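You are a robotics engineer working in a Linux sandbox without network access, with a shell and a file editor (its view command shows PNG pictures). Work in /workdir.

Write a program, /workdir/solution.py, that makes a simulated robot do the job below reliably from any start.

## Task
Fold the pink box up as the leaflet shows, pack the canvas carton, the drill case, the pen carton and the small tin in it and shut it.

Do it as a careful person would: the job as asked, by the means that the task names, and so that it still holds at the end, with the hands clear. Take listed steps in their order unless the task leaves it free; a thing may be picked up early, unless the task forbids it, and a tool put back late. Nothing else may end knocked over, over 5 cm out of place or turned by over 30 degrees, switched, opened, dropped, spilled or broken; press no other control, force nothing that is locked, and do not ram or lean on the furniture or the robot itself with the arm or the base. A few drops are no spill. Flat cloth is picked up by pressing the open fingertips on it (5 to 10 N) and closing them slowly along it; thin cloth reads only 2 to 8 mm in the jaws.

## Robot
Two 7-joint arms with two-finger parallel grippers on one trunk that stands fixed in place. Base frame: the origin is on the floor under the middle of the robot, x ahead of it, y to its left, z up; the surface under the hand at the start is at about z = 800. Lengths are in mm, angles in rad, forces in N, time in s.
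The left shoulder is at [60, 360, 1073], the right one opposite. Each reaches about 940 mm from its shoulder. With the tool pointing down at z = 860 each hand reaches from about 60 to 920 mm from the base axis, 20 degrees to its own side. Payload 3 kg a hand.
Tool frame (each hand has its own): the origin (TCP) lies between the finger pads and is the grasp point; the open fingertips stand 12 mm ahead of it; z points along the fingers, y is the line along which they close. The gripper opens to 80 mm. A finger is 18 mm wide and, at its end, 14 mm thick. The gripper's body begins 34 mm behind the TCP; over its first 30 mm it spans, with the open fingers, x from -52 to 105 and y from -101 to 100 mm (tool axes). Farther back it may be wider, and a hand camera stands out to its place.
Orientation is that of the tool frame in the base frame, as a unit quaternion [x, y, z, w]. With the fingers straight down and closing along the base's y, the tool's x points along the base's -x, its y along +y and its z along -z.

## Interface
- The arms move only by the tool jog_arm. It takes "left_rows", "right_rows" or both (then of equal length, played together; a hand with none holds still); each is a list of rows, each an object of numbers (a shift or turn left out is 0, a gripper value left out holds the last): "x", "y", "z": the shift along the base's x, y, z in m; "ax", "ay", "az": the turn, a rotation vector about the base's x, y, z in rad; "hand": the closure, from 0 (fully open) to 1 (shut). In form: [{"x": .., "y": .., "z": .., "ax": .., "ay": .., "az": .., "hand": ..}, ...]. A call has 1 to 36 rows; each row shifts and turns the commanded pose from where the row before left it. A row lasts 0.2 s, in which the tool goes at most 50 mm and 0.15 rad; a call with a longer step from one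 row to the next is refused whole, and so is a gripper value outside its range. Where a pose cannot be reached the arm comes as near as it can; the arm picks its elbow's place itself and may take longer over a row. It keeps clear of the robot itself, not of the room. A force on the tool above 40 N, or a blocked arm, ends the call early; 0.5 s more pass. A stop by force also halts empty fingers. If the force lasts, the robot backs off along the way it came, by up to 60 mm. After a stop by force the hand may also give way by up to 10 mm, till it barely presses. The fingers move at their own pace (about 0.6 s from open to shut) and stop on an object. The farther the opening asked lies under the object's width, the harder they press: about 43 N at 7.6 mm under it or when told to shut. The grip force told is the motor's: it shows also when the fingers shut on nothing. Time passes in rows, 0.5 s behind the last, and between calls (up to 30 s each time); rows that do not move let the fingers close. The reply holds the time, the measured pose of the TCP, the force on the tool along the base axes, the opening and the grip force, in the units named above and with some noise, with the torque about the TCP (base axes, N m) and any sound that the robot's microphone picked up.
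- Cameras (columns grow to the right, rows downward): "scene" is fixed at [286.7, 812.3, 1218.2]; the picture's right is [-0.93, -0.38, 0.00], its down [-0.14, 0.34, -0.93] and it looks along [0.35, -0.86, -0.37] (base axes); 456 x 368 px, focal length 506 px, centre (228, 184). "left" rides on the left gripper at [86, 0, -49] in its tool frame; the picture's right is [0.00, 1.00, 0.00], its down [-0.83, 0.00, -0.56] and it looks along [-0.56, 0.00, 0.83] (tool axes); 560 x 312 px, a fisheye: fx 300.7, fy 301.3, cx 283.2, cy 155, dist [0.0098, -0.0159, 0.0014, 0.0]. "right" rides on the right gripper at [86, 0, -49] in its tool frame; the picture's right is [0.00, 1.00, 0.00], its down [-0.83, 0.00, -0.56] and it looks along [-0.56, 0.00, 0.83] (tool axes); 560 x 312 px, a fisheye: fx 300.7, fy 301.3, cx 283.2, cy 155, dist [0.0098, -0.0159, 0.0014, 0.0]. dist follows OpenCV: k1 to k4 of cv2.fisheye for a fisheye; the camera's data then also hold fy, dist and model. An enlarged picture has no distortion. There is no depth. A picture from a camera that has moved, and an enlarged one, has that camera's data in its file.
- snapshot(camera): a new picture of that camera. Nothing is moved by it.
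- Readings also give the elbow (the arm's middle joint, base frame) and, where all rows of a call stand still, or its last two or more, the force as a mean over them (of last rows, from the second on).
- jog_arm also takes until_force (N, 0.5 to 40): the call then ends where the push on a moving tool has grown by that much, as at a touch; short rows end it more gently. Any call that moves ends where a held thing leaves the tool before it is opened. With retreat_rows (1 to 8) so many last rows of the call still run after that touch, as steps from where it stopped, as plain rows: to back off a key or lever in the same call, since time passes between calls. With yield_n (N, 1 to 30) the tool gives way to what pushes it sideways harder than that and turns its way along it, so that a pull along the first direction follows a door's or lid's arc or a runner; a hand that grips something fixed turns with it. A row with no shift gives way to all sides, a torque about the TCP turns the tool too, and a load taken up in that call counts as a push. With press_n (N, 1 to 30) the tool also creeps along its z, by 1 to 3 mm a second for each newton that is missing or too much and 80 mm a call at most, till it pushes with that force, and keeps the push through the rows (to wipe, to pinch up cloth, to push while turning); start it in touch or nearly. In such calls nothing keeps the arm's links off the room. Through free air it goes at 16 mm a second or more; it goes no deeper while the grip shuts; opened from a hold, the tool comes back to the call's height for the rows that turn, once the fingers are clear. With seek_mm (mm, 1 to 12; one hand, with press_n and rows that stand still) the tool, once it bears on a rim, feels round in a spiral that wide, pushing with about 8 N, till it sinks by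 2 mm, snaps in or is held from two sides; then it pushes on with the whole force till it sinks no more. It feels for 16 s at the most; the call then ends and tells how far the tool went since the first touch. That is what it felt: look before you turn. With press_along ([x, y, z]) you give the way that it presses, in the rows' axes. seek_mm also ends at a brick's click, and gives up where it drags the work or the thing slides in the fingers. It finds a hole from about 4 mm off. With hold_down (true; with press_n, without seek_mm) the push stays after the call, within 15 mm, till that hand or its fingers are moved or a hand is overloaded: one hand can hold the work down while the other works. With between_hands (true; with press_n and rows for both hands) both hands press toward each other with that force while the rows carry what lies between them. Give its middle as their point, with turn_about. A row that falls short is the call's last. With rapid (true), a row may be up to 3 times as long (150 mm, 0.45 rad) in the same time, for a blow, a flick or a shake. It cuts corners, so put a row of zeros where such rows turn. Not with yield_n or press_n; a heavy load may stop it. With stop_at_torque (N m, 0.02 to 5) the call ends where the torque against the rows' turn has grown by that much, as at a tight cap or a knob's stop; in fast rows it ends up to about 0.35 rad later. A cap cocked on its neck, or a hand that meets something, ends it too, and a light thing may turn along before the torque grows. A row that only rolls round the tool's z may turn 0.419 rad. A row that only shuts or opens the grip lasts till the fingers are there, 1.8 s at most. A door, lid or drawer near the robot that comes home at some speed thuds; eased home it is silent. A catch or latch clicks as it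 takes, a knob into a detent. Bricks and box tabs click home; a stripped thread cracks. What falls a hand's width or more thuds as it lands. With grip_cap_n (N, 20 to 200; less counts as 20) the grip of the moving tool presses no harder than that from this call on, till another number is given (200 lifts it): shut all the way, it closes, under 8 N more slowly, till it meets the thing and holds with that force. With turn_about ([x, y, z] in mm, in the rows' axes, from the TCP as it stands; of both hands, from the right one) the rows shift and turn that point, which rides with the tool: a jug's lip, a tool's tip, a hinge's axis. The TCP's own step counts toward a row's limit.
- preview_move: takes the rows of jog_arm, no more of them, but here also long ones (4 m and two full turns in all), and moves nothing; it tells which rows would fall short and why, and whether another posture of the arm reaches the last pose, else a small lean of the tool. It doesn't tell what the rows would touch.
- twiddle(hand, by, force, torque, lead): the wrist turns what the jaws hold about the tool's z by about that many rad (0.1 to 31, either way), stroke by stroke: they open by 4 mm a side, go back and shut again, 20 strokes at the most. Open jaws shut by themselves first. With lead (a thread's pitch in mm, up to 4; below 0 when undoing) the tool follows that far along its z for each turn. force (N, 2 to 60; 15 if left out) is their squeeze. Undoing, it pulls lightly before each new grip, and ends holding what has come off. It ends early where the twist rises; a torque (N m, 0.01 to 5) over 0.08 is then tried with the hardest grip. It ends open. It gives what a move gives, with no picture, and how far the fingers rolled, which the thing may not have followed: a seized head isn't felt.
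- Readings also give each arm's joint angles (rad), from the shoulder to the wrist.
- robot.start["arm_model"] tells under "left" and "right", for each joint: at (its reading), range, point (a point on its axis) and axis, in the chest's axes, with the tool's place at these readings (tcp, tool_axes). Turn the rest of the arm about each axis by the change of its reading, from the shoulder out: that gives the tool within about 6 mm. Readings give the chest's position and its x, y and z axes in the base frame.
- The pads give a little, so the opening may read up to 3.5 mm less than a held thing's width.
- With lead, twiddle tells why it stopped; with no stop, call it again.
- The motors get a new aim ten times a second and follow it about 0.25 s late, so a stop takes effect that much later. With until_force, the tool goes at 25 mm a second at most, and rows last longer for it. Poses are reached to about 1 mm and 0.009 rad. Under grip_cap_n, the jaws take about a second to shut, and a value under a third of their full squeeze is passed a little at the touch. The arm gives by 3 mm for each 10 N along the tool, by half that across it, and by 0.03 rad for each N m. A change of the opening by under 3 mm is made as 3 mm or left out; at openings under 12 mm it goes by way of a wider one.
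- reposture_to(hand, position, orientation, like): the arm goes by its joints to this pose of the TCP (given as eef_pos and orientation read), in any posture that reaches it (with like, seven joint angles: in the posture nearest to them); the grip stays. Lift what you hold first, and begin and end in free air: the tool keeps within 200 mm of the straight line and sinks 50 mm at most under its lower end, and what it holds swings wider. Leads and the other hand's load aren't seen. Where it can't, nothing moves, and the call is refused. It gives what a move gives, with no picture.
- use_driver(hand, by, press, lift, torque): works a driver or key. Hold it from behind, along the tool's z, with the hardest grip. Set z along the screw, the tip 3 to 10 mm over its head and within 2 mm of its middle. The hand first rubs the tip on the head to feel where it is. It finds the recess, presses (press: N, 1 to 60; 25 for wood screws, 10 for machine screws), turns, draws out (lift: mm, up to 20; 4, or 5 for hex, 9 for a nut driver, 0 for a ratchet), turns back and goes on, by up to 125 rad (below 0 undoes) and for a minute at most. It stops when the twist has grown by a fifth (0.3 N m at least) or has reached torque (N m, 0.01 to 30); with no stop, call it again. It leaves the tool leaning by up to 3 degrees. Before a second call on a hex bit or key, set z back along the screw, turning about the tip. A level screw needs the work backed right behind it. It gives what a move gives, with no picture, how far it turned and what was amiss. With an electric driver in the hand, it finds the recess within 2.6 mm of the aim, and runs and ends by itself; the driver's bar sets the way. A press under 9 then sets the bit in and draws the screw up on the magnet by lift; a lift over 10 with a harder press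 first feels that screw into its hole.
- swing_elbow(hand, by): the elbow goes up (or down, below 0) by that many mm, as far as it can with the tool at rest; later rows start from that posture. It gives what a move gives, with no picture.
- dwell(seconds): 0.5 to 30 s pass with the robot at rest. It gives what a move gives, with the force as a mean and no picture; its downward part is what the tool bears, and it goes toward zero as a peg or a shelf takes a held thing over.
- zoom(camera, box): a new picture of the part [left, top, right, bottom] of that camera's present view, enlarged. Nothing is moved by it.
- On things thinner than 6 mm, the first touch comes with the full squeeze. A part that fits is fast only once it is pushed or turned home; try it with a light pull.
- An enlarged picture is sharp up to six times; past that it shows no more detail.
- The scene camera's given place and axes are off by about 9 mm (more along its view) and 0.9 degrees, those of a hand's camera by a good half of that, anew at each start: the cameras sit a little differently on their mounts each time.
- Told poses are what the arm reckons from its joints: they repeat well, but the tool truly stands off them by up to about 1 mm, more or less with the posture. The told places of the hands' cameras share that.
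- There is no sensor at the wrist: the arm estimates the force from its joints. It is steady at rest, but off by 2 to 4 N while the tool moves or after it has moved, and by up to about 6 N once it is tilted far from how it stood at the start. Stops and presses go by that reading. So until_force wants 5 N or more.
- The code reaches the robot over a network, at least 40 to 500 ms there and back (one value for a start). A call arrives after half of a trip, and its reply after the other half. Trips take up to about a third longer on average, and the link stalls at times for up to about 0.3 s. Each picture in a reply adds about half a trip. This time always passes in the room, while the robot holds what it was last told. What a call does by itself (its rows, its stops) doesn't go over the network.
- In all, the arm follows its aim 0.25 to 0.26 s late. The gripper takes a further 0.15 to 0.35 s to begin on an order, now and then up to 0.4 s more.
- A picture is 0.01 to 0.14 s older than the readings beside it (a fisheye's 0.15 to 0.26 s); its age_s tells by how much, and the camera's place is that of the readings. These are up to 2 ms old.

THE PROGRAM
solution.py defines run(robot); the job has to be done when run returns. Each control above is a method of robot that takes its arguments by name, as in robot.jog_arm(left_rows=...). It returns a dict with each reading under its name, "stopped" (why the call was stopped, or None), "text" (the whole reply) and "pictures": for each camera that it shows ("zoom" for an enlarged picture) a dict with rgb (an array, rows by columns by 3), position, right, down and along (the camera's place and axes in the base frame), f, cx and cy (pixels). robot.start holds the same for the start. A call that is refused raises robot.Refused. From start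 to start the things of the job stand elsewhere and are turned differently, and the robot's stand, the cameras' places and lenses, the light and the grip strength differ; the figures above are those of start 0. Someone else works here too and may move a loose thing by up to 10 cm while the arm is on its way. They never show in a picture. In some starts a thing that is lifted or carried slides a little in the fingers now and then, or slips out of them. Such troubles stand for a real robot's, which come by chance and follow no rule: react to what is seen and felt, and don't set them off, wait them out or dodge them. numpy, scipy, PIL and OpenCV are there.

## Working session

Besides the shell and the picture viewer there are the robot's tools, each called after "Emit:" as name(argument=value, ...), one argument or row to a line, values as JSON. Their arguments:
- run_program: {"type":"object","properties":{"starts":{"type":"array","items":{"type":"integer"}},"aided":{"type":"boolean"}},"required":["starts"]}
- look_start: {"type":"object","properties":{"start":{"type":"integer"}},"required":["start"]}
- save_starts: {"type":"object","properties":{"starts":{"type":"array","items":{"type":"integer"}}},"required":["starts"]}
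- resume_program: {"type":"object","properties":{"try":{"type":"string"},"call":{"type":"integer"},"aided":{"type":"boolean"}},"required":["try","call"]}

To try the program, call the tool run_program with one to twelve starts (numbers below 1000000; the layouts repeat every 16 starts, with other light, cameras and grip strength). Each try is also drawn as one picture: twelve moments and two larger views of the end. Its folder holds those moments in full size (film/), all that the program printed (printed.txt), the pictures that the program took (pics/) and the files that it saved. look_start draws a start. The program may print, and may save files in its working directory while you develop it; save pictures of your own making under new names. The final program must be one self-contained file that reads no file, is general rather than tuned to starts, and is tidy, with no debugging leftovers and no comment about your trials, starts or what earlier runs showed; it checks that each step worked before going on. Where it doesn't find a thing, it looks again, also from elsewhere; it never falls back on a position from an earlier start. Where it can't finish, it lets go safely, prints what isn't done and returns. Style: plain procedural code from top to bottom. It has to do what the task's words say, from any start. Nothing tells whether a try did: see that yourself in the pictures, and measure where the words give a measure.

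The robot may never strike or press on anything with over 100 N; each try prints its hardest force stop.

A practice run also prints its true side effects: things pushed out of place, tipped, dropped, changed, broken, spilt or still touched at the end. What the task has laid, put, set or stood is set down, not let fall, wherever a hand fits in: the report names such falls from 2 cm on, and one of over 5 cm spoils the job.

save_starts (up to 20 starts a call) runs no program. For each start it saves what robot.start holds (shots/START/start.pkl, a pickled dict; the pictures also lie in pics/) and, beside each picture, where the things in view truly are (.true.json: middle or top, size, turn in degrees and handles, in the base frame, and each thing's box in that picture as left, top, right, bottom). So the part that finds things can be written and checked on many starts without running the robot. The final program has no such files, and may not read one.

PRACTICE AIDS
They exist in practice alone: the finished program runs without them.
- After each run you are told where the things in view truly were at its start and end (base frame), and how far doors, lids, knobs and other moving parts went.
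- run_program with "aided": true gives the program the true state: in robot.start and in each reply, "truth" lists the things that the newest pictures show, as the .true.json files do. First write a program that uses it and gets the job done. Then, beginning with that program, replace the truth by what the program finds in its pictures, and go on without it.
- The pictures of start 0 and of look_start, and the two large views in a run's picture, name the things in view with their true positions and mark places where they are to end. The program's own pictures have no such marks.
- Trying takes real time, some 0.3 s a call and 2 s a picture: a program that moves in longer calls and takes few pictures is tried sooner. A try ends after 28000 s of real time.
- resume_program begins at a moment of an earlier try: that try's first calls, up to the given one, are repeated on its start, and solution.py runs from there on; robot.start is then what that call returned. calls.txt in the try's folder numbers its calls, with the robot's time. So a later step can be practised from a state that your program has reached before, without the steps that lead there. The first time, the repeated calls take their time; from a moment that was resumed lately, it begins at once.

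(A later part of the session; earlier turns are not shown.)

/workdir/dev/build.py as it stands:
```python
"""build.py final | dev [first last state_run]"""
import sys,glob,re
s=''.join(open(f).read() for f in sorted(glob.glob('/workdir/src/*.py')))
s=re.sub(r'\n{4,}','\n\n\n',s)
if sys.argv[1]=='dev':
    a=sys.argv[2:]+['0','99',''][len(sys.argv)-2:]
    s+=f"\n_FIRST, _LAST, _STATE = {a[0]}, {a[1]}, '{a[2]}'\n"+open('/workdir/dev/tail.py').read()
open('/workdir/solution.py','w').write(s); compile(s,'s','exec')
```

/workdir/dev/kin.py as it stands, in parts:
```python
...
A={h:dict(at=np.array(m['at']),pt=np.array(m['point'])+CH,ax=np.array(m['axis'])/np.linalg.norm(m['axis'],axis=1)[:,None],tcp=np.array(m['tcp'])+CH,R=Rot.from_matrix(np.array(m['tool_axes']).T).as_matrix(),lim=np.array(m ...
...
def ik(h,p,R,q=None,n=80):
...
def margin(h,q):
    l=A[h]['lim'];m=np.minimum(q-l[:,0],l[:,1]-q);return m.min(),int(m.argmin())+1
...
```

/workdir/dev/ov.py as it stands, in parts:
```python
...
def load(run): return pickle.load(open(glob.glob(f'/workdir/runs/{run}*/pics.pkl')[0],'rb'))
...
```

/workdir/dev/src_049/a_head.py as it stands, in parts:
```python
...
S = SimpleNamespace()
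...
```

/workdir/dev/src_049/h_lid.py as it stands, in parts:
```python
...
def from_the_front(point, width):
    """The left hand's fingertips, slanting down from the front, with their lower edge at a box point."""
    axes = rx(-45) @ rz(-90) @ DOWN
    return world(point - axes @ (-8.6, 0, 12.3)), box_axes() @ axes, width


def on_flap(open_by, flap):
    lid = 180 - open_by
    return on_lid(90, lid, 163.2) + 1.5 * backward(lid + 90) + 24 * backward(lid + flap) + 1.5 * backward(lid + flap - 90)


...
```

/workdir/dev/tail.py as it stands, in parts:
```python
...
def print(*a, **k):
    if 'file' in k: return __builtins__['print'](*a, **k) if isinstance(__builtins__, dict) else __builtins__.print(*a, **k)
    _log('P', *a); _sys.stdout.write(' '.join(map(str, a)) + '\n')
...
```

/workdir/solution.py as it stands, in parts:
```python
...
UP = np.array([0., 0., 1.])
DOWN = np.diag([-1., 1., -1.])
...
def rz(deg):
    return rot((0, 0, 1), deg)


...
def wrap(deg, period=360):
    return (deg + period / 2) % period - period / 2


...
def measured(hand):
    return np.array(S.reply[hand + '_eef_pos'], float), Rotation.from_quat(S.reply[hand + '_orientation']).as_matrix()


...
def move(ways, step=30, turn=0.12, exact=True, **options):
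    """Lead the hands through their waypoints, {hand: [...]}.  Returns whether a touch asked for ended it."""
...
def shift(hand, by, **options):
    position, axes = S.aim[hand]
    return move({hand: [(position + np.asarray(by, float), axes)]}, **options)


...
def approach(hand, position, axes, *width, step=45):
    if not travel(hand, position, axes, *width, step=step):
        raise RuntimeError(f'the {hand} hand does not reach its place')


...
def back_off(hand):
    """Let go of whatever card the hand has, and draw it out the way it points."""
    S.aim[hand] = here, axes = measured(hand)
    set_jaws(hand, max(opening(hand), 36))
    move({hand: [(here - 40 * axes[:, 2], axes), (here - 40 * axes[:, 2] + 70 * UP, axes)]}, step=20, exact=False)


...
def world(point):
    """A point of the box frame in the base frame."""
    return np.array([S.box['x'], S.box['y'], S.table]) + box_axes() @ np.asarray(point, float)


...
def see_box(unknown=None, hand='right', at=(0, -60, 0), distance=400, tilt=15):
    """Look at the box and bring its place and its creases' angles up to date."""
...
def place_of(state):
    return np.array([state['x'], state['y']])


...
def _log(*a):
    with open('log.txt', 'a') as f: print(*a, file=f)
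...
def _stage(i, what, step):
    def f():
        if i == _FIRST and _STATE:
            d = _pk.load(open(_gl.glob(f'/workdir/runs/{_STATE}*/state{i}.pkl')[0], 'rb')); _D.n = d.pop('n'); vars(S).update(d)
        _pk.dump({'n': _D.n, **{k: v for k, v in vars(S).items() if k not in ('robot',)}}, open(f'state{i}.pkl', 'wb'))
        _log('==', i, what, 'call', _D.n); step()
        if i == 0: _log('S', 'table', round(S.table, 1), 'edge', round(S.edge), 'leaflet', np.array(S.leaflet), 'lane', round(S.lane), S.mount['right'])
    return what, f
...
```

View /workdir/runs/050_start5/film.png

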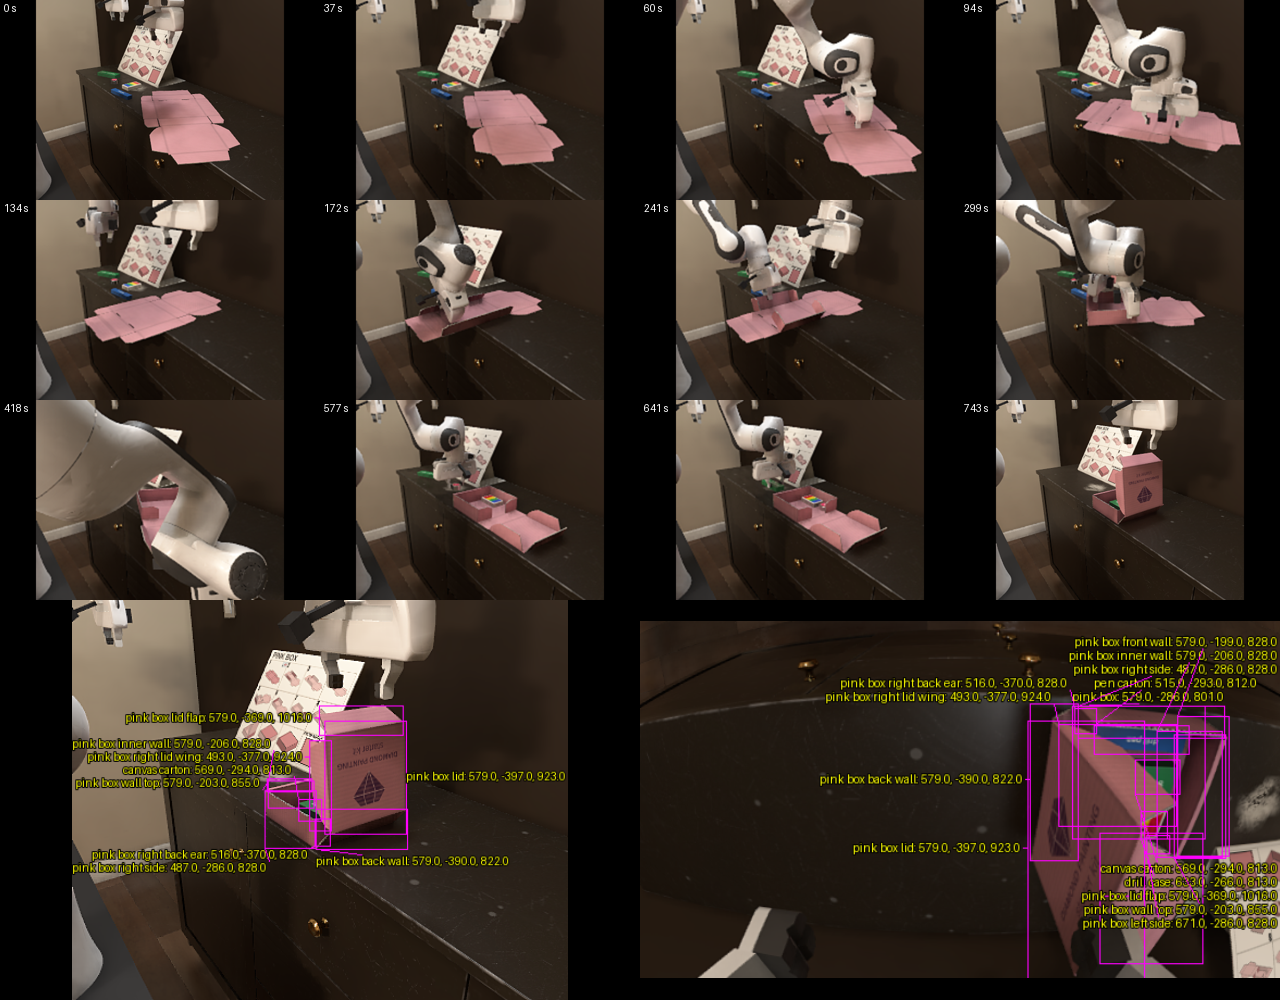

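```bash
cd /workdir && cat dev/ov.py; ls runs/050_start5/pics | tail -8; python - <<'E'
import pickle
P=pickle.load(open('runs/050_start5/pics.pkl','rb'))
for p in P[-5:]:
    print(p['n'],{k:(round(v['now']) if 'now' in v else v.get('centre')) for k,v in p['truth'].items()})
E
```

```text
"""ov.py run n1 n2 ... : overlays of the fitted box on the pictures taken at those calls -> v/a.png"""
import sys,glob,pickle,re
src=''.join(open(f).read() for f in sorted(glob.glob('/workdir/src/*.py'))); exec(src)
def load(run): return pickle.load(open(glob.glob(f'/workdir/runs/{run}*/pics.pkl')[0],'rb'))
def use(p):
    S.mount={h:m.copy() for h,m in p['mount'].items()}; S.table=p['table']; p['pic']['clear']=p['pic']['clear'].astype(np.float32); return p['pic']
def draw(pic,shape=None,st=None,k=2,im=None,col=(0,255,0)):
    if im is None: im=cv2.resize(pic['rgb'],None,fx=k,fy=k,interpolation=cv2.INTER_CUBIC)
    if st:
        for pts,_,_ in placed_faces(shape,st,pic['position']):
            cv2.polylines(im,[np.round(((project(pic,pts)+.5)*k-.5)*8).astype(np.int32)],True,col,1,cv2.LINE_AA,3)
    return im
def mont(ims,cols,out='/workdir/v/a.png'):
    ims=list(ims)+[np.zeros_like(ims[0])]*(-len(ims)%cols)
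    cv2.imwrite(out,np.vstack([np.hstack(ims[i:i+cols]) for i in range(0,len(ims),cols)])[:,:,::-1])
if __name__=='__main__':
    P=load(sys.argv[1]); ns=list(map(int,sys.argv[2:])); ims=[]
    for p in P:
        if p['n'] in ns or not ns:
            pic=use(p); k=1.5 if len(ns)<=4 and ns else 1
            im=draw(pic,box_faces,p.get('result'),k); cv2.putText(im,str(p['n']),(5,20),0,.6,(255,255,0),2); ims.append(im)
    mont(ims,2 if len(ims)<=4 else 3)
468_right.json
468_right.png
488_right.json
488_right.png
490_right.json
490_right.png
492_right.json
492_right.png
405 {'pink box': [578.0, -285.0, 801.0], 'canvas carton': [569.0, -293.0, 813.0], 'inside': None, 'drill case': [633.0, -264.0, 813.0], 'pen carton': [514.0, -291.0, 812.0], 'small tin': [637.0, -337.0, 812.0], 'right back ear': 88, 'right wing': 93, 'left back ear': 87, 'right wall': 89, 'back wall': 0, 'lid': 0, 'left wing': 91, 'wall top': 90, 'left wall': 89, 'flap': 62}
417 {'pink box': [578.0, -288.0, 801.0], 'canvas carton': [569.0, -296.0, 813.0], 'inside': None, 'drill case': [633.0, -267.0, 813.0], 'pen carton': [514.0, -294.0, 812.0], 'small tin': [638.0, -341.0, 812.0], 'wall top': 90, 'front wall': 90, 'inner wall': 90, 'left front ear': 90, 'right front ear': 90, 'left wall': 89, 'right wall': 89, 'flap': 62, 'left back ear': 88, 'right back ear': 88}
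436 {'pink box': [579.0, -286.0, 801.0], 'canvas carton': [569.0, -294.0, 813.0], 'inside': None, 'drill case': [633.0, -266.0, 813.0], 'pen carton': [515.0, -293.0, 812.0], 'small tin': [638.0, -339.0, 812.0], 'flap': 52, 'right wing': 92, 'lid': 47, 'left wing': 91, 'right wall': 89, 'wall top': 89, 'right back ear': 88, 'right front ear': 90, 'inner wall': 90, 'front wall': 90}
438 {'pink box': [579.0, -286.0, 801.0], 'canvas carton': [569.0, -294.0, 813.0], 'inside': None, 'drill case': [633.0, -266.0, 813.0], 'pen carton': [515.0, -293.0, 812.0], 'small tin': [638.0, -339.0, 812.0], 'flap': 52, 'right wing': 92, 'lid': 47, 'left wing': 91, 'right wall': 89, 'right back ear': 88, 'wall top': 89, 'back wall': 50, 'right front ear': 90, 'inner wall': 90}
440 {'pink box': [579.0, -286.0, 801.0], 'canvas carton': [569.0, -294.0, 813.0], 'inside': None, 'drill case': [633.0, -266.0, 813.0], 'pen carton': [515.0, -293.0, 812.0], 'small tin': [638.0, -339.0, 812.0], 'flap': 52, 'right wing': 92, 'lid': 47, 'right wall': 89, 'left wing': 91, 'wall top': 89, 'right back ear': 88, 'right front ear': 90, 'inner wall': 90, 'front wall': 90}
```

```bash
cd /workdir/dev && cat > /tmp/t.py <<'E'
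import sys; sys.path.insert(0,'/workdir/dev')
import kin
from ov import *
np.set_printoptions(precision=2,suppress=True,linewidth=200)
S.table=800.
for x in (570,630,685):
  for y in (-320,-270,-200,-150):
    S.box=dict(x=x,y=y,yaw=0.)
    q=np.array([0.5,0.55,0.25,1.8,1.1,0.55,-1.8]); out=[]
    for pt in (np.array([0,124.4,139.8]),np.array([0,84.4,59.8]),on_flap(21,116),on_flap(13.5,116)):
        p,R,_=from_the_front(pt,40); q,e=kin.ik('left',p,R,q); out.append((round(e,1),round(kin.margin('left',q)[0],2),kin.margin('left',q)[1]))
    print(x,y,out,q)
print(kin.A['left']['lim'].T)
E
python /tmp/t.py; grep -n "drag_blank" ../runs/050_start*/log.txt | grep -E '^\S+!' | cut -c1-420
```

```text
570 -320 [(np.float64(0.0), np.float64(1.08), 6), (np.float64(0.0), np.float64(0.91), 2), (np.float64(0.0), np.float64(0.93), 2), (np.float64(0.0), np.float64(0.89), 2)] [ 0.65  0.83  0.24  1.51  1.03  0.43 -1.69]
570 -270 [(np.float64(0.0), np.float64(1.11), 6), (np.float64(0.0), np.float64(1.0), 2), (np.float64(0.0), np.float64(1.02), 2), (np.float64(0.0), np.float64(0.99), 2)] [ 0.57  0.74  0.26  1.66  1.12  0.44 -1.82]
570 -200 [(np.float64(0.1), np.float64(1.04), 4), (np.float64(0.1), np.float64(1.06), 6), (np.float64(0.0), np.float64(1.07), 6), (np.float64(0.0), np.float64(1.05), 6)] [ 0.46  0.63  0.28  1.84  1.21  0.47 -1.98]
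570 -150 [(np.float64(0.0), np.float64(0.95), 4), (np.float64(0.1), np.float64(1.07), 4), (np.float64(0.0), np.float64(1.08), 4), (np.float64(0.0), np.float64(1.09), 4)] [ 0.39  0.56  0.27  1.95  1.26  0.52 -2.08]
630 -320 [(np.float64(0.0), np.float64(1.01), 2), (np.float64(0.0), np.float64(0.78), 2), (np.float64(0.0), np.float64(0.79), 2), (np.float64(0.0), np.float64(0.76), 2)] [ 0.64  0.96  0.18  1.27  0.91  0.55 -1.58]
630 -270 [(np.float64(0.0), np.float64(1.1), 2), (np.float64(0.0), np.float64(0.88), 2), (np.float64(0.0), np.float64(0.9), 2), (np.float64(0.0), np.float64(0.87), 2)] [ 0.56  0.86  0.2   1.45  0.99  0.54 -1.71]
630 -200 [(np.float64(0.1), np.float64(1.2), 2), (np.float64(0.0), np.float64(0.99), 2), (np.float64(0.0), np.float64(1.02), 2), (np.float64(0.0), np.float64(0.99), 2)] [ 0.46  0.74  0.21  1.64  1.08  0.56 -1.87]
630 -150 [(np.float64(0.0), np.float64(1.15), 4), (np.float64(0.1), np.float64(1.06), 2), (np.float64(0.0), np.float64(1.1), 2), (np.float64(0.0), np.float64(1.06), 2)] [ 0.38  0.67  0.22  1.75  1.12  0.6  -1.97]
685 -320 [(np.float64(0.0), np.float64(0.86), 2), (np.float64(0.0), np.float64(0.61), 2), (np.float64(0.0), np.float64(0.61), 2), (np.float64(0.0), np.float64(0.58), 2)] [ 0.63  1.15  0.12  0.94  0.81  0.7  -1.46]
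685 -270 [(np.float64(0.0), np.float64(0.96), 2), (np.float64(0.0), np.float64(0.74), 2), (np.float64(0.0), np.float64(0.75), 2), (np.float64(0.0), np.float64(0.73), 2)] [ 0.55  1.    0.15  1.19  0.89  0.66 -1.61]
685 -200 [(np.float64(0.0), np.float64(1.07), 2), (np.float64(0.0), np.float64(0.87), 2), (np.float64(0.0), np.float64(0.89), 2), (np.float64(0.0), np.float64(0.86), 2)] [ 0.45  0.86  0.16  1.42  0.97  0.66 -1.77]
685 -150 [(np.float64(0.0), np.float64(1.13), 2), (np.float64(0.1), np.float64(0.94), 2), (np.float64(0.0), np.float64(0.97), 2), (np.float64(0.0), np.float64(0.94), 2)] [ 0.38  0.79  0.16  1.54  1.01  0.68 -1.87]
[[-2.86 -1.73 -2.86  0.1  -2.86 -0.58 -3.65]
 [ 2.86  1.73  2.86  3.04  2.86  3.12  2.08]]
../runs/050_start1/log.txt:23:! 22 drag_blank<lay_blank  r [  9.  -79.3  15.6] F [-1.8 -0.4  5. ] w 80.0 J [0.14 0.46 -0.19 2.19 0.18 0.50 -0.15] stopped in row 3 (right hand): the force on the tool passed its limit at 40 N (the readings are from after the stop); the commanded pose is now the me
../runs/050_start1/log.txt:32:! 30 drag_blank<lay_blank  r [ -67.6 -125.4   15.7] F [-2.6 -1.5  4.5] w 80.0 J [0.02 0.34 -0.17 2.42 0.15 0.39 -0.39] stopped in row 4 (right hand): the force on the tool passed its limit at 48 N (the readings are from after the stop); the commanded pose is now the me
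../runs/050_start4/log.txt:23:! 22 drag_blank<lay_blank  r [ -70.6 -110.4   15.3] F [ 2.5 -0.9  2.9] w 79.8 J [0.04 0.59 -0.30 1.98 0.29 0.61 -0.73] stopped in row 4 (right hand): the force on the tool passed its limit at 40 N (the readings are from after the stop); the commanded pose is now the me
../runs/050_start5/log.txt:23:! 22 drag_blank<lay_blank  r [  8.8 -80.4  15.3] F [-2.9  1.2  5.4] w 79.9 J [0.15 0.44 -0.19 2.24 0.17 0.48 0.33] stopped in row 3 (right hand): the force on the tool passed its limit at 40 N (the readings are from after the stop); the commanded pose is now the me
../runs/050_start5/log.txt:32:! 30 drag_blank<lay_blank  r [ 16.1 -84.3  15.3] F [-1.9 -1.2  4.1] w 79.9 J [0.12 0.46 -0.18 2.20 0.16 0.50 0.31] stopped in row 3 (right hand): the force on the tool passed its limit at 40 N (the readings are from after the stop); the commanded pose is now the me
../runs/050_start5/log.txt:48:! 45 drag_blank<lay_blank  r [  20.7 -101.6   15.5] F [-2.5  0.5  4.8] w 79.9 J [-0.05 0.59 -0.19 1.95 0.18 0.61 0.13] stopped in row 3 (right hand): the force on the tool passed its limit at 40 N (the readings are from after the stop); the commanded pose is now the me
```

```bash
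cd /workdir && sed -n '/^== 1 /,/^== 2 /p' runs/050_start5/log.txt | sed -E 's/ J \[[^]]*\]//g' | cut -c1-330 | head -70
```

```text
== 1 lay the blank at the table's edge call 16
# 17 travel<look_at  r [-53.8 -88.9 308.6] F [-1.7  0.7 -0.2] w 79.9
@ 18 r box 632.8,-311.1,-28.5 cov 1.00 err 0.8,-1.1,0.5
# 19 travel<approach  r [ -1.3 -75.8  55.1] F [-1.1  1.2  0. ] w 79.9
# 20 drag_blank<lay_blank  r [ -1.3 -75.7  18.2] F [0.2 0.1 0.7] w 79.9
# 21 drag_blank<lay_blank  r [ -0.7 -75.5  15. ] F [-9.7  0.1 23.5] w 79.9
! 22 drag_blank<lay_blank  r [  8.8 -80.4  15.3] F [-2.9  1.2  5.4] w 79.9 stopped in row 3 (right hand): the force on the tool passed its limit at 40 N (the readings are from after the stop); the commanded pose is now the me
P drag the blank: stopped in row 3 (right hand): the force on the tool passed its limit at 40 N (the readings are from after the stop); the commanded pose is now the measured one
# 23 back_off<lay_blank  r [  8.8 -80.4  15.3] F [-2.9  0.8  5.5] w 79.9
# 24 back_off<lay_blank  r [  8.7 -80.4 125. ] F [-0.7  0.7  1.2] w 79.9
# 25 travel<look_at  r [-53.1 -87.8 308.3] F [-1.3  1.3 -0.5] w 79.9
@ 26 r box 638.9,-318.7,-28.5 cov 1.00 err 0.9,-0.7,0.5
# 27 travel<approach  r [  0.  -74.9  55.1] F [-0.9  1.1  1.5] w 79.9
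# 28 drag_blank<lay_blank  r [  0.4 -75.1  18. ] F [-1.3  0.3  0.9] w 79.9
# 29 drag_blank<lay_blank  r [  0.7 -74.4  15.2] F [-9.7 -0.9 23.2] w 79.9
! 30 drag_blank<lay_blank  r [ 16.1 -84.3  15.3] F [-1.9 -1.2  4.1] w 79.9 stopped in row 3 (right hand): the force on the tool passed its limit at 40 N (the readings are from after the stop); the commanded pose is now the me
P drag the blank: stopped in row 3 (right hand): the force on the tool passed its limit at 40 N (the readings are from after the stop); the commanded pose is now the measured one
# 31 back_off<lay_blank  r [ 16.1 -83.9  15.2] F [-1.7 -0.7  4.1] w 79.9
# 32 back_off<lay_blank  r [ 15.9 -83.7 124.1] F [-0.9 -0.6  0.5] w 79.9
# 33 travel<look_at  r [-52.6 -88.3 309.2] F [-1.7  0.8  0.8] w 79.9
@ 34 r box 648.6,-332.3,-28.6 cov 1.00 err 0.6,-1.3,0.4
# 35 travel<approach  r [ -0.1 -75.   55.1] F [-1.8  0.5  2.1] w 79.9
# 36 drag_blank<lay_blank  r [  0.4 -75.2  17.9] F [-1.4  1.8  2. ] w 79.9
# 37 drag_blank<lay_blank  r [  0.7 -75.   15.1] F [-8.7  2.  23. ] w 79.9
# 38 drag_blank<lay_blank  r [  76.3 -134.9   15.2] F [-6.2  7.6 21.5] w 79.9
# 39 drag_blank<lay_blank  r [  75.6 -137.6   44.9] F [-1.5  1.2  0.8] w 79.9
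# 40 travel<look_at  r [-53.3 -89.2 309.1] F [-0.1 -1.  -0.4] w 79.9
@ 41 r box 688.7,-404.8,-27.9 cov 1.00 err 0.7,-0.8,0.1
# 42 travel<approach  r [  0.6 -74.9  54.7] F [-0.7  0.7  1. ] w 79.9
# 43 drag_blank<lay_blank  r [ -0.4 -75.2  18.4] F [-1.7  0.2  0.9] w 79.9
# 44 drag_blank<lay_blank  r [ -0.2 -74.8  15.1] F [-9.2  2.3 22.7] w 79.9
! 45 drag_blank<lay_blank  r [  20.7 -101.6   15.5] F [-2.5  0.5  4.8] w 79.9 stopped in row 3 (right hand): the force on the tool passed its limit at 40 N (the readings are from after the stop); the commanded pose is now the me
P drag the blank: stopped in row 3 (right hand): the force on the tool passed its limit at 40 N (the readings are from after the stop); the commanded pose is now the measured one
# 46 back_off<lay_blank  r [  20.7 -101.6   15.5] F [-2.3  0.6  4.2] w 79.9
# 47 back_off<lay_blank  r [  20.6 -101.7  124.5] F [ 0.7  0.3 -0.1] w 79.9
# 48 travel<look_at  r [-54.  -87.7 308.7] F [ 0.7 -0.1  0.3] w 79.9
@ 49 r box 696.2,-431.9,-27.6 cov 1.00 err 1.2,0.1,0.4
# 50 travel<approach  r [ -85.2 -113.9   54.5] F [-1.   0.6  0.7] w 79.9
# 51 drag_blank<lay_blank  r [ -85.3 -113.3   18.1] F [-0.6  0.1  2.8] w 79.9
# 52 drag_blank<lay_blank  r [ -85.3 -113.4   15.3] F [-10.5   2.3  26.7] w 79.9
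# 53 drag_blank<lay_blank  r [ -79.6 -124.4   15.1] F [ 0.6  6.6 22.5] w 79.9
# 54 drag_blank<lay_blank  r [ -82.4 -128.1   44.4] F [-0.7  1.4 -0.5] w 79.9
# 55 travel<look_at  r [-53.3 -87.9 309.2] F [-2.4  0.6  1.5] w 79.9
@ 56 r box 663.6,-400.9,-6.6 cov 0.99 err 0.6,0.1,0.4
# 57 travel<approach  r [ -85.  -113.6   54.4] F [-0.8  0.6  1. ] w 79.9
# 58 drag_blank<lay_blank  r [ -84.7 -113.3   18.2] F [-1.3  1.5  2.9] w 79.9
# 59 drag_blank<lay_blank  r [ -84.5 -113.2   15.2] F [-9.7  1.6 24.4] w 79.9
# 60 drag_blank<lay_blank  r [ -83.  -114.8   15.2] F [-3.4  3.9 25.8] w 79.9
# 61 drag_blank<lay_blank  r [ -86.4 -115.1   45.2] F [-3.   0.7  1.5] w 79.9
# 62 travel<look_at  r [-60.1 -67.1 309.2] F [-0.9  2.5  0.1] w 79.9
@ 63 r box 617.0,-374.5,15.7 cov 1.00 err -0.0,-1.5,0.7
# 64 travel<approach  r [ -85.4 -113.5   55.4] F [-0.2  0.5  2.3] w 79.9
# 65 drag_blank<lay_blank  r [ -84.5 -114.2   17.9] F [-0.7 -0.5  0.6] w 79.9
# 66 drag_blank<lay_blank  r [ -84.6 -114.1   15.1] F [-8.4  3.5 25. ] w 79.9
# 67 drag_blank<lay_blank  r [ -82.  -112.8   15.1] F [ 1.1  2.2 21.4] w 79.9
# 68 drag_blank<lay_blank  r [ -85.7 -112.6   44.2] F [-0.4 -0.8  0.4] w 79.9
# 69 travel<look_at  r [-57.5 -43.3 308.9] F [-2.  -0.8  1.4] w 79.9
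@ 70 r box 568.8,-364.7,35.4 cov 1.00 err -0.2,-1.7,0.4
# 71 travel<approach  r [ -84.6 -113.5   55.1] F [-0.6  1.2  1.6] w 79.9
# 72 drag_blank<lay_blank  r [ -84.3 -113.4   18. ] F [-0.2  1.8  1.4] w 79.9
# 73 drag_blank<lay_blank  r [ -84.1 -113.5   15.1] F [-9.4  5.4 24.2] w 79.9
# 74 drag_blank<lay_blank  r [ -81.8 -114.3   15.2] F [-2.7  3.2 22.3] w 79.9
# 75 drag_blank<lay_blank  r [ -84.7 -112.8   44.7] F [-1.1 -0.1  0.3] w 79.9
# 76 travel<look_at  r [-48.4 -25.  309.4] F [-1.6  1.5  1.9] w 79.9
@ 77 r box 516.7,-374.1,57.1 cov 1.00 err -0.3,-1.1,0.1
# 78 travel<approach  r [ -85.3 -114.3   54.6] F [0.3 1.4 0.9] w 79.9
# 79 drag_blank<lay_blank  r [ -84.7 -114.5   18.1] F [-1.3  0.4  0.8] w 79.9
# 80 drag_blank<lay_blank  r [ -84.8 -114.7   15.2] F [-5.6  2.  24. ] w 79.6
# 81 drag_blank<lay_blank  r [  6.6 -83.3  15.3] F [-2.7 -7.4 21.7] w 79.9
# 82 drag_blank<lay_blank  r [  8.4 -80.   44.8] F [-1.1  0.7  1.2] w 79.9
```

```bash
cd /workdir && python - <<'E'
s=open('dev/build.py').read()
if 'EXP' not in s:
    s=s.replace("open('/workdir/solution.py','w')","import os\nif os.environ.get('EXP'): s+=open(os.environ['EXP']).read()\nopen('/workdir/solution.py','w')")
    open('dev/build.py','w').write(s)
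E
cat > dev/exp1.py <<'E'

def _drag(by, press, step, pn=None):
    yaw = wrap(S.box['yaw'], 180)
    start, axes = world((0,-75, 15.3)), rz(yaw) @ DOWN
    approach('right', start + 40 * UP, axes, 80)
    move({'right': [(start + 3 * UP, axes)]})
    b0=place_of(S.box)
    try:
        if pn:
            move({'right': [(start - 3 * UP, axes)]}, step=6)
            move({'right': [(start - 3 * UP, axes)]*3+[(start - 3 * UP + np.r_[by, 0], axes)]}, step=step, press_n=pn)
            shift('right', 40 * UP, step=15); S.aim['right']=measured('right')
        else:
            move({'right': [(start - press * UP, axes)]}, step=6)
            move({'right': [(start - press * UP + np.r_[by, 0], axes)]}, step=step)
            shift('right', 40 * UP, step=15)
        res='ok'
    except RuntimeError as e:
        res=str(e)[:80]; back_off('right')
    see_box()
    _log('X',by,press,step,pn,place_of(S.box)-b0,res)
def _exp():
    see_box()
    for press,step,pn in ((10,7,None),(7,15,None),(0,15,16),(10,15,None),(7,8,None),(0,15,20)):
        for k in range(2):
            goal=np.array([690.,-395.]); _drag(np.clip(goal-place_of(S.box),-80,80),press,step,pn)
            goal=np.array([635.,-320.]); _drag(np.clip(goal-place_of(S.box),-80,80),press,step,pn)
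STEPS=[_stage(1,'exp',_exp)]
E
EXP=dev/exp1.py python dev/build.py dev 1 1 050_start5; cat runs/050_start5/calls.txt | sed -n 14,19p
```

```text
14 21.7 s snapshot
15 24.6 s jog_arm
16 24.7 s snapshot
17 27.4 s jog_arm
18 27.5 s snapshot
19 29.6 s jog_arm
```

Emit:
resume_program(
  try="050_start5",
  call=16,
  aided=true,
)

```text
start 5: the program ran to its end; ended at 265 s after 177 calls; force stops 8, the hardest at 40 N; side effects: none; picture: runs/051_start5/film.png
truly, at the start (base frame, mm): pink box middle [632.0, -310.0, 801.0], turned 151.0 degrees; canvas carton middle [592.0, 259.0, 810.0], turned -65.0 degrees; pink box inside top [631.0, -311.0, 803.0], turned 151.0 degrees; drill case middle [601.0, 8.0, 810.0], turned -174.0 degrees; pen carton middle [510.0, -56.0, 809.0], turned -81.0 degrees; small tin middle [564.0, 127.0, 809.0], turned -22.0 degrees; pink box right side middle [528.0, -253.0, 801.0], turned to 0.0 degrees (shut 90.0, open 0.0); leaflet middle [794.0, 145.0, 933.0], turned -89.0 degrees; pink box right front ear middle [582.0, -155.0, 801.0], turned to -0.0 degrees (shut 90.0, open 0.0); pink box front wall middle [686.0, -211.0, 801.0], turned to -0.0 degrees (shut 90.0, open 0.0); pink box wall top middle [701.0, -184.0, 801.0], turned to -0.0 degrees (shut 90.0, open 0.0); pink box inner wall middle [715.0, -159.0, 801.0], turned to -0.0 degrees (shut 90.0, open 0.0); pink box right back ear middle [474.0, -352.0, 801.0], turned to 0.0 degrees (shut 90.0, open 0.0); pink box back wall middle [577.0, -409.0, 801.0], turned to -0.0 degrees (shut 90.0, open 0.0); pink box left side middle [735.0, -367.0, 801.0], turned to -0.0 degrees (shut 90.0, open 0.0); pink box left front ear middle [789.0, -268.0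, 801.0], turned to -0.0 degrees (shut 90.0, open 0.0)
truly, at the end (base frame, mm): pink box middle [639.0, -323.0, 802.0], turned 151.0 degrees; canvas carton middle [592.0, 259.0, 810.0], turned -65.0 degrees; pink box inside top [638.0, -324.0, 803.0], turned 151.0 degrees; drill case middle [601.0, 8.0, 810.0], turned -174.0 degrees; pen carton middle [510.0, -56.0, 809.0], turned -81.0 degrees; small tin middle [564.0, 127.0, 809.0], turned -22.0 degrees; pink box back wall middle [585.0, -422.0, 801.0], turned to -0.0 degrees (shut 90.0, open 0.0); pink box right back ear middle [482.0, -365.0, 802.0], turned to 0.0 degrees (shut 90.0, open 0.0); pink box lid middle [533.0, -517.0, 801.0], turned to 0.0 degrees (shut 90.0, open 0.0); pink box right side middle [536.0, -266.0, 802.0], turned to 0.0 degrees (shut 90.0, open 0.0); pink box right lid wing middle [437.0, -468.0, 802.0], turned to 0.1 degrees (shut 90.0, open 0.0); pink box left back ear middle [689.0, -478.0, 802.0], turned to 0.1 degrees (shut 90.0, open 0.0); pink box left side middle [743.0, -380.0, 802.0], turned to 0.1 degrees (shut 90.0, open 0.0); pink box left lid wing middle [625.0, -572.0, 802.0], turned to 0.1 degrees (shut 90.0, open 0.0); pink box front wall middle [694.0, -224.0, 802.0], turned to 0.0 degrees (shut 90.0, open 0.0); pink box right front ear middle [590.0, -167.0, 802.0], turned to 0.0 degrees (shut 90.0, open 0.0)
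truly, parts that move: pink box right side turns from 90 (shut) to 0 (open) degrees: 0 at the start, 0 to 0 on the way, 0 at the end; pink box right front ear turns from 90 (shut) to 0 (open) degrees: -0 at the start, -0 to -0 on the way, 0 at the end; pink box front wall turns from 90 (shut) to 0 (open) degrees: -0 at the start, -0 to -0 on the way, 0 at the end; pink box wall top turns from 90 (shut) to 0 (open) degrees: -0 at the start, -0 to -0 on the way, 0 at the end; pink box inner wall turns from 90 (shut) to 0 (open) degrees: -0 at the start, -0 to -0 on the way, -0 at the end; pink box right back ear turns from 90 (shut) to 0 (open) degrees: 0 at the start, 0 to 0 on the way, 0 at the end; pink box back wall turns from 90 (shut) to 0 (open) degrees: -0 at the start, -0 to -0 on the way, -0 at the end; pink box left side turns from 90 (shut) to 0 (open) degrees: -0 at the start, -0 to 0.1 on the way, 0.1 at the end
The box is folded, packed and shut.
```

```bash
cd /workdir && grep -E '^X' runs/051_start5/log.txt | cut -c1-150; grep -B0 -E '_drag' runs/051_start5/log.txt | sed -E 's/ J \[[^]]*\]//g' | grep -E 'F \[.* (1[0-9]|2[0-9]|3[0-9])\.' | cut -c1-110 | sed -n '1,60p'
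```

```text
X [ 57.1 -80. ] 10 7 None [ 60. -65.] ok
X [-57.9  55.7] 10 7 None [-53.8  48.4] ok
X [ 50.9 -67.8] 10 7 None [ 27.6 -26.5] stopped in row 8 (right hand): the force on the tool passed its limit at 40 N (t
X [-31.6  33.7] 10 7 None [-28.2  29.9] ok
X [ 51.6 -71.1] 7 15 None [ 10.4 -10.3] stopped in row 3 (right hand): the force on the tool passed its limit at 40 N (t
X [-13.8  14.2] 7 15 None [-11.4  11.5] ok
X [ 52.6 -72.3] 7 15 None [ 12.8 -13.7] stopped in row 3 (right hand): the force on the tool passed its limit at 40 N (t
X [-15.2  16.4] 7 15 None [-12.1  13.3] ok
X [ 51.9 -71.9] 0 15 16 [ 23.  -24.7] stopped in row 8 (right hand): the force on the tool passed its limit at 40 N (t
X [-26.1  27.8] 0 15 16 [-20.3  21.5] ok
X [ 49.2 -68.7] 0 15 16 [ 39.7 -45.7] stopped in row 9 (right hand): the force on the tool passed its limit at 40 N (t
X [-45.5  52. ] 0 15 16 [-0.3 -0.2] stopped in row 1 (right hand): the force on the tool passed its limit at 40 N (t
X [  9.9 -22.8] 10 15 None [ 11.7 -18.5] ok
X [-56.9  70.7] 10 15 None [-52.1  60.8] ok
X [ 50.2 -65.1] 10 15 None [ 17.6 -15.3] stopped in row 4 (right hand): the force on the tool passed its limit at 40 N (t
X [-22.4  25.2] 10 15 None [-18.4  21.4] ok
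X [ 51.  -71.2] 7 8 None [ 52.2 -55.5] ok
X [-56.2  59.4] 7 8 None [-49.5  48.9] ok
X [ 48.4 -64.5] 7 8 None [ 49.6 -50.3] ok
X [-56.3  60.8] 7 8 None [-48.8  50.5] ok
X [ 47.5 -64.7] 0 15 20 [ 48.4 -52.6] ok
X [-55.9  62.9] 0 15 20 [-47.9  53.3] ok
X [ 47.1 -65.4] 0 15 20 [10.8 -9.7] stopped in row 6 (right hand): the force on the tool passed its limit at 40 N (t
X [-18.7  19.3] 0 15 20 [-14.2  15.3] ok
# 21 _drag<_exp  r [ -0.4 -74.9  15.1] F [-8.1  0.6 24.1] w 79.9
# 22 _drag<_exp  r [  86.9 -115.    15.3] F [-5.9  7.2 22.6] w 79.9
# 28 _drag<_exp  r [ -1.3 -74.6  15.2] F [-7.1  2.4 23. ] w 79.9
# 29 _drag<_exp  r [-73.1 -54.1  15.1] F [ 3.  -5.3 19.1] w 79.9
# 35 _drag<_exp  r [ -0.8 -74.9  15. ] F [-9.1  2.2 24. ] w 79.9
# 43 _drag<_exp  r [  1.4 -74.7  15.4] F [-4.9  1.2 24.1] w 79.9
# 44 _drag<_exp  r [-36.9 -60.7  15.2] F [ 3.9 -5.6 21.8] w 79.9
# 50 _drag<_exp  r [  0.4 -74.8  15.2] F [-8.1  2.2 19.5] w 79.9
# 58 _drag<_exp  r [  0.2 -74.   15.1] F [-6.7  1.5 17.7] w 79.9
# 59 _drag<_exp  r [-14.  -68.6  15.4] F [ 2.2 -4.4 16.4] w 79.9
# 65 _drag<_exp  r [  0.7 -74.6  15.2] F [-7.   1.3 17. ] w 79.9
# 73 _drag<_exp  r [ -0.1 -74.4  15.2] F [-6.1  2.3 16.5] w 79.9
# 74 _drag<_exp  r [-17.3 -68.   15.5] F [ 2.3 -3.9 14.2] w 79.9
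# 89 _drag<_exp  r [-32.3 -62.9  15.3] F [ 2.8 -4.2 14.4] w 79.9
# 110 _drag<_exp  r [  0.7 -74.7  15.1] F [-7.9  2.2 22.3] w 79.9
# 111 _drag<_exp  r [ 19.4 -86.9  15.3] F [-6.3  8.7 22.5] w 79.9
# 117 _drag<_exp  r [  0.6 -74.8  15.3] F [-7.7  2.9 21.9] w 79.9
# 118 _drag<_exp  r [-78.1 -40.   15.2] F [ 3.5 -6.6 18.7] w 79.9
# 124 _drag<_exp  r [  0.5 -75.5  15.2] F [-10.3   0.7  24.4] w 79.9
# 132 _drag<_exp  r [  0.8 -75.2  15.2] F [-9.4  0.8 24.1] w 79.9
# 133 _drag<_exp  r [-25.6 -63.9  15.1] F [ 2.3 -4.5 17.7] w 79.9
# 139 _drag<_exp  r [  0.8 -74.8  15.2] F [-5.5  0.3 18.6] w 79.9
# 140 _drag<_exp  r [  78.6 -111.9   15.4] F [-4.7  3.8 15. ] w 79.9
# 146 _drag<_exp  r [ -0.1 -74.6  15.3] F [-7.6  1.4 16. ] w 79.9
# 147 _drag<_exp  r [-74.4 -48.9  15.3] F [ 2.5 -5.  15. ] w 79.9
# 153 _drag<_exp  r [ -0.2 -75.   15.1] F [-6.3  0.5 17.6] w 79.9
# 154 _drag<_exp  r [  72.9 -107.9   15.4] F [-4.4  4.1 15.3] w 79.9
# 160 _drag<_exp  r [ -0.9 -75.5  15.3] F [-5.2  1.3 15.9] w 79.9
# 161 _drag<_exp  r [-75.  -48.1  15.2] F [ 0.4 -4.5 13.5] w 79.9
# 168 _drag<_exp  r [  71.5 -107.4   15.2] F [-7.1  4.7 19.9] w 79.9
# 175 _drag<_exp  r [-73.2 -44.7  15.3] F [ 4.3 -5.9 21.3] w 79.9
# 190 _drag<_exp  r [-21.9 -67.   15.3] F [ 3.  -3.4 17. ] w 79.9
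```

```bash
cd /workdir && for s in 9 4; do sed -n '/^== 9 /,/^== 10 /p' runs/050_start$s/log.txt | sed -E 's/ J \[[^]]*\]//g' | grep -E 'drag_item|^P|^!|approach' | cut -c1-200 | head -48; echo; done
```

```text
# 273 travel<approach  r [-91.4 -30.8 136.3] F [-0.3 -0.7  1.5] w 49.6
# 283 travel<approach  r [ 19.4 194.5 130.1] F [-1.5  0.2 -0.6] w 80.0
P small tin [ 59.4 -52.7   0. ] True
# 305 travel<approach  r [-24.4 305.5 130.4] F [-1.2  0.7  0.6] w 80.0
P pack the drill case: the fingers have missed the drill case
# 316 travel<approach  r [-20.7 244.7 130.7] F [0.3 0.  1.6] w 80.0
P drill case [53.8 22.2 -0.2] True
# 339 travel<approach  l [ 45.1 436.8 121.2] F [ 0.2  0.  -0.3] w 0.0
# 340 drag_item<pack  l [ 45.6 436.6  39.6] F [-0.6 -0.2 -0.3] w 0.0
! 341 drag_item<pack  l [ 45.6 436.6  32.2] F [-0.9 -0.6 -0.8] w 6.3 stopped in row 4 (left hand): the force on the tool passed its limit at 40 N (the readings are from after the stop); the commanded 
P pack the pen carton: stopped in row 4 (left hand): the force on the tool passed its limit at 40 N (the readings are from after the stop); the commanded pose is now the measured one
# 351 travel<approach  l [ 43.9 436.1 120.6] F [-1.1 -0.8 -1.1] w 0.0
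# 352 drag_item<pack  l [ 43.9 436.2  39.3] F [-0.8  0.3  0.8] w 0.0
! 353 drag_item<pack  l [ 44.3 435.9  31.9] F [-0.3 -1.8  0.3] w 0.0 stopped in row 4 (left hand): the force on the tool changed by as much as was asked; the commanded pose now lies on the row's line,
# 354 drag_item<pack  l [  6.5 435.9  31.3] F [ 3.2 -0.8  8.7] w 0.0
# 355 drag_item<pack  l [  4.  435.9 116.2] F [-0.1 -1.4 -0.7] w 0.0
# 360 travel<approach  r [ -0.1 436.1 129.8] F [-0.7  0.9  1. ] w 79.6
P pen carton [-67.   -4.   -0.1] True
# 383 travel<approach  l [ 48.5 606.1 123.5] F [-1.6 -0.5 -1.8] w 0.0
# 384 drag_item<pack  l [ 47.8 606.2  41.6] F [ 0.3 -0.2 -0.8] w 0.0
! 385 drag_item<pack  l [ 48.  606.2  34. ] F [ 0.1 -2.  -0.1] w 0.0 stopped in row 4 (left hand): the force on the tool changed by as much as was asked; the commanded pose now lies on the row's line,
# 386 drag_item<pack  l [ 11.7 603.8  33.7] F [ 5.1 -3.3 10. ] w 0.0
# 387 drag_item<pack  l [ 10.1 604.9 118.5] F [ 0.2 -0.8 -0.5] w 0.0
# 393 travel<approach  l [  0.9 606.2 129.7] F [-0.6 -0.1  0.6] w 79.6
! 399 carry<hand_over  l [-15.4 367.3  51.7] F [-0.2  1.4 -0.9] w 33.4 stopped in row 12 (left hand): the held thing left the tool; the commanded pose is now the measured one
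P pack the canvas carton: stopped in row 12 (left hand): the held thing left the tool; the commanded pose is now the measured one
# 408 travel<approach  r [-34.9 391.  130.2] F [-1.8 -0.7  2.6] w 80.0
P canvas carton [-10.3  -4.9   0.2] True

# 265 travel<approach  r [-90.8 -30.4 137. ] F [1.2 0.9 0.5] w 50.1
# 275 travel<approach  r [-28.5 188.2 129.8] F [ 2.6  1.5 -0.2] w 79.8
! 284 set_down<put_in_tray  r [ 32.9 -49.2  24.6] F [2.  0.5 2.1] w 43.8 stopped in row 6 (right hand): the force on the tool changed by as much as was asked; the commanded pose now lies on the row's 
P small tin [ 58.7 -49.9   0. ] True
# 297 travel<approach  r [-38.4 333.9 130.7] F [ 1.7  1.1 -0.6] w 79.8
P pen carton [-66.1  -3.5   0.6] True
# 319 travel<approach  r [ 63.9 282.8 125.1] F [ 1.3 -0.4 -0.3] w 0.0
# 320 drag_item<pack  r [ 63.9 283.7  43.9] F [0.9 1.1 0.1] w 0.0
! 321 drag_item<pack  r [ 64.  283.7  34. ] F [1.7 1.4 0.3] w 0.0 stopped in row 4 (right hand): the force on the tool changed by as much as was asked; the commanded pose now lies on the row's line, a
# 322 drag_item<pack  r [ 25.1 283.2  33.7] F [5.2 0.6 6.1] w 0.0
# 323 drag_item<pack  r [ 23.9 282.6 117.9] F [ 1.9  0.1 -2. ] w 0.0
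# 326 travel<approach  r [ 14.4 282.2 128.8] F [ 1.9 -0.8  0.3] w 80.1
P drill case [54.9 23.2  0.2] True
# 349 travel<approach  l [ 48.6 438.3 123.1] F [ 1.4 -0.4 -1. ] w 0.0
# 350 drag_item<pack  l [ 49.2 438.1  42.2] F [ 0.2 -1.4 -0.7] w 0.0
! 351 drag_item<pack  l [ 49.3 438.   33.1] F [ 1.3  0.3 -1. ] w 0.0 stopped in row 4 (left hand): the force on the tool changed by as much as was asked; the commanded pose now lies on the row's line,
# 352 drag_item<pack  l [ 11.2 438.7  33. ] F [3.1 0.9 6.6] w 0.0
# 353 drag_item<pack  l [  9.2 439.3 117.6] F [ 1.1 -0.1 -1.5] w 0.0
# 359 travel<approach  l [  2.2 439.7 130. ] F [ 1.2 -1.3 -0.4] w 80.1
# 374 travel<approach  r [-28.  245.8 130.9] F [ 1.4 -0.2 -0.2] w 79.8
P canvas carton [-7.6 -5.4  0.1] True
```

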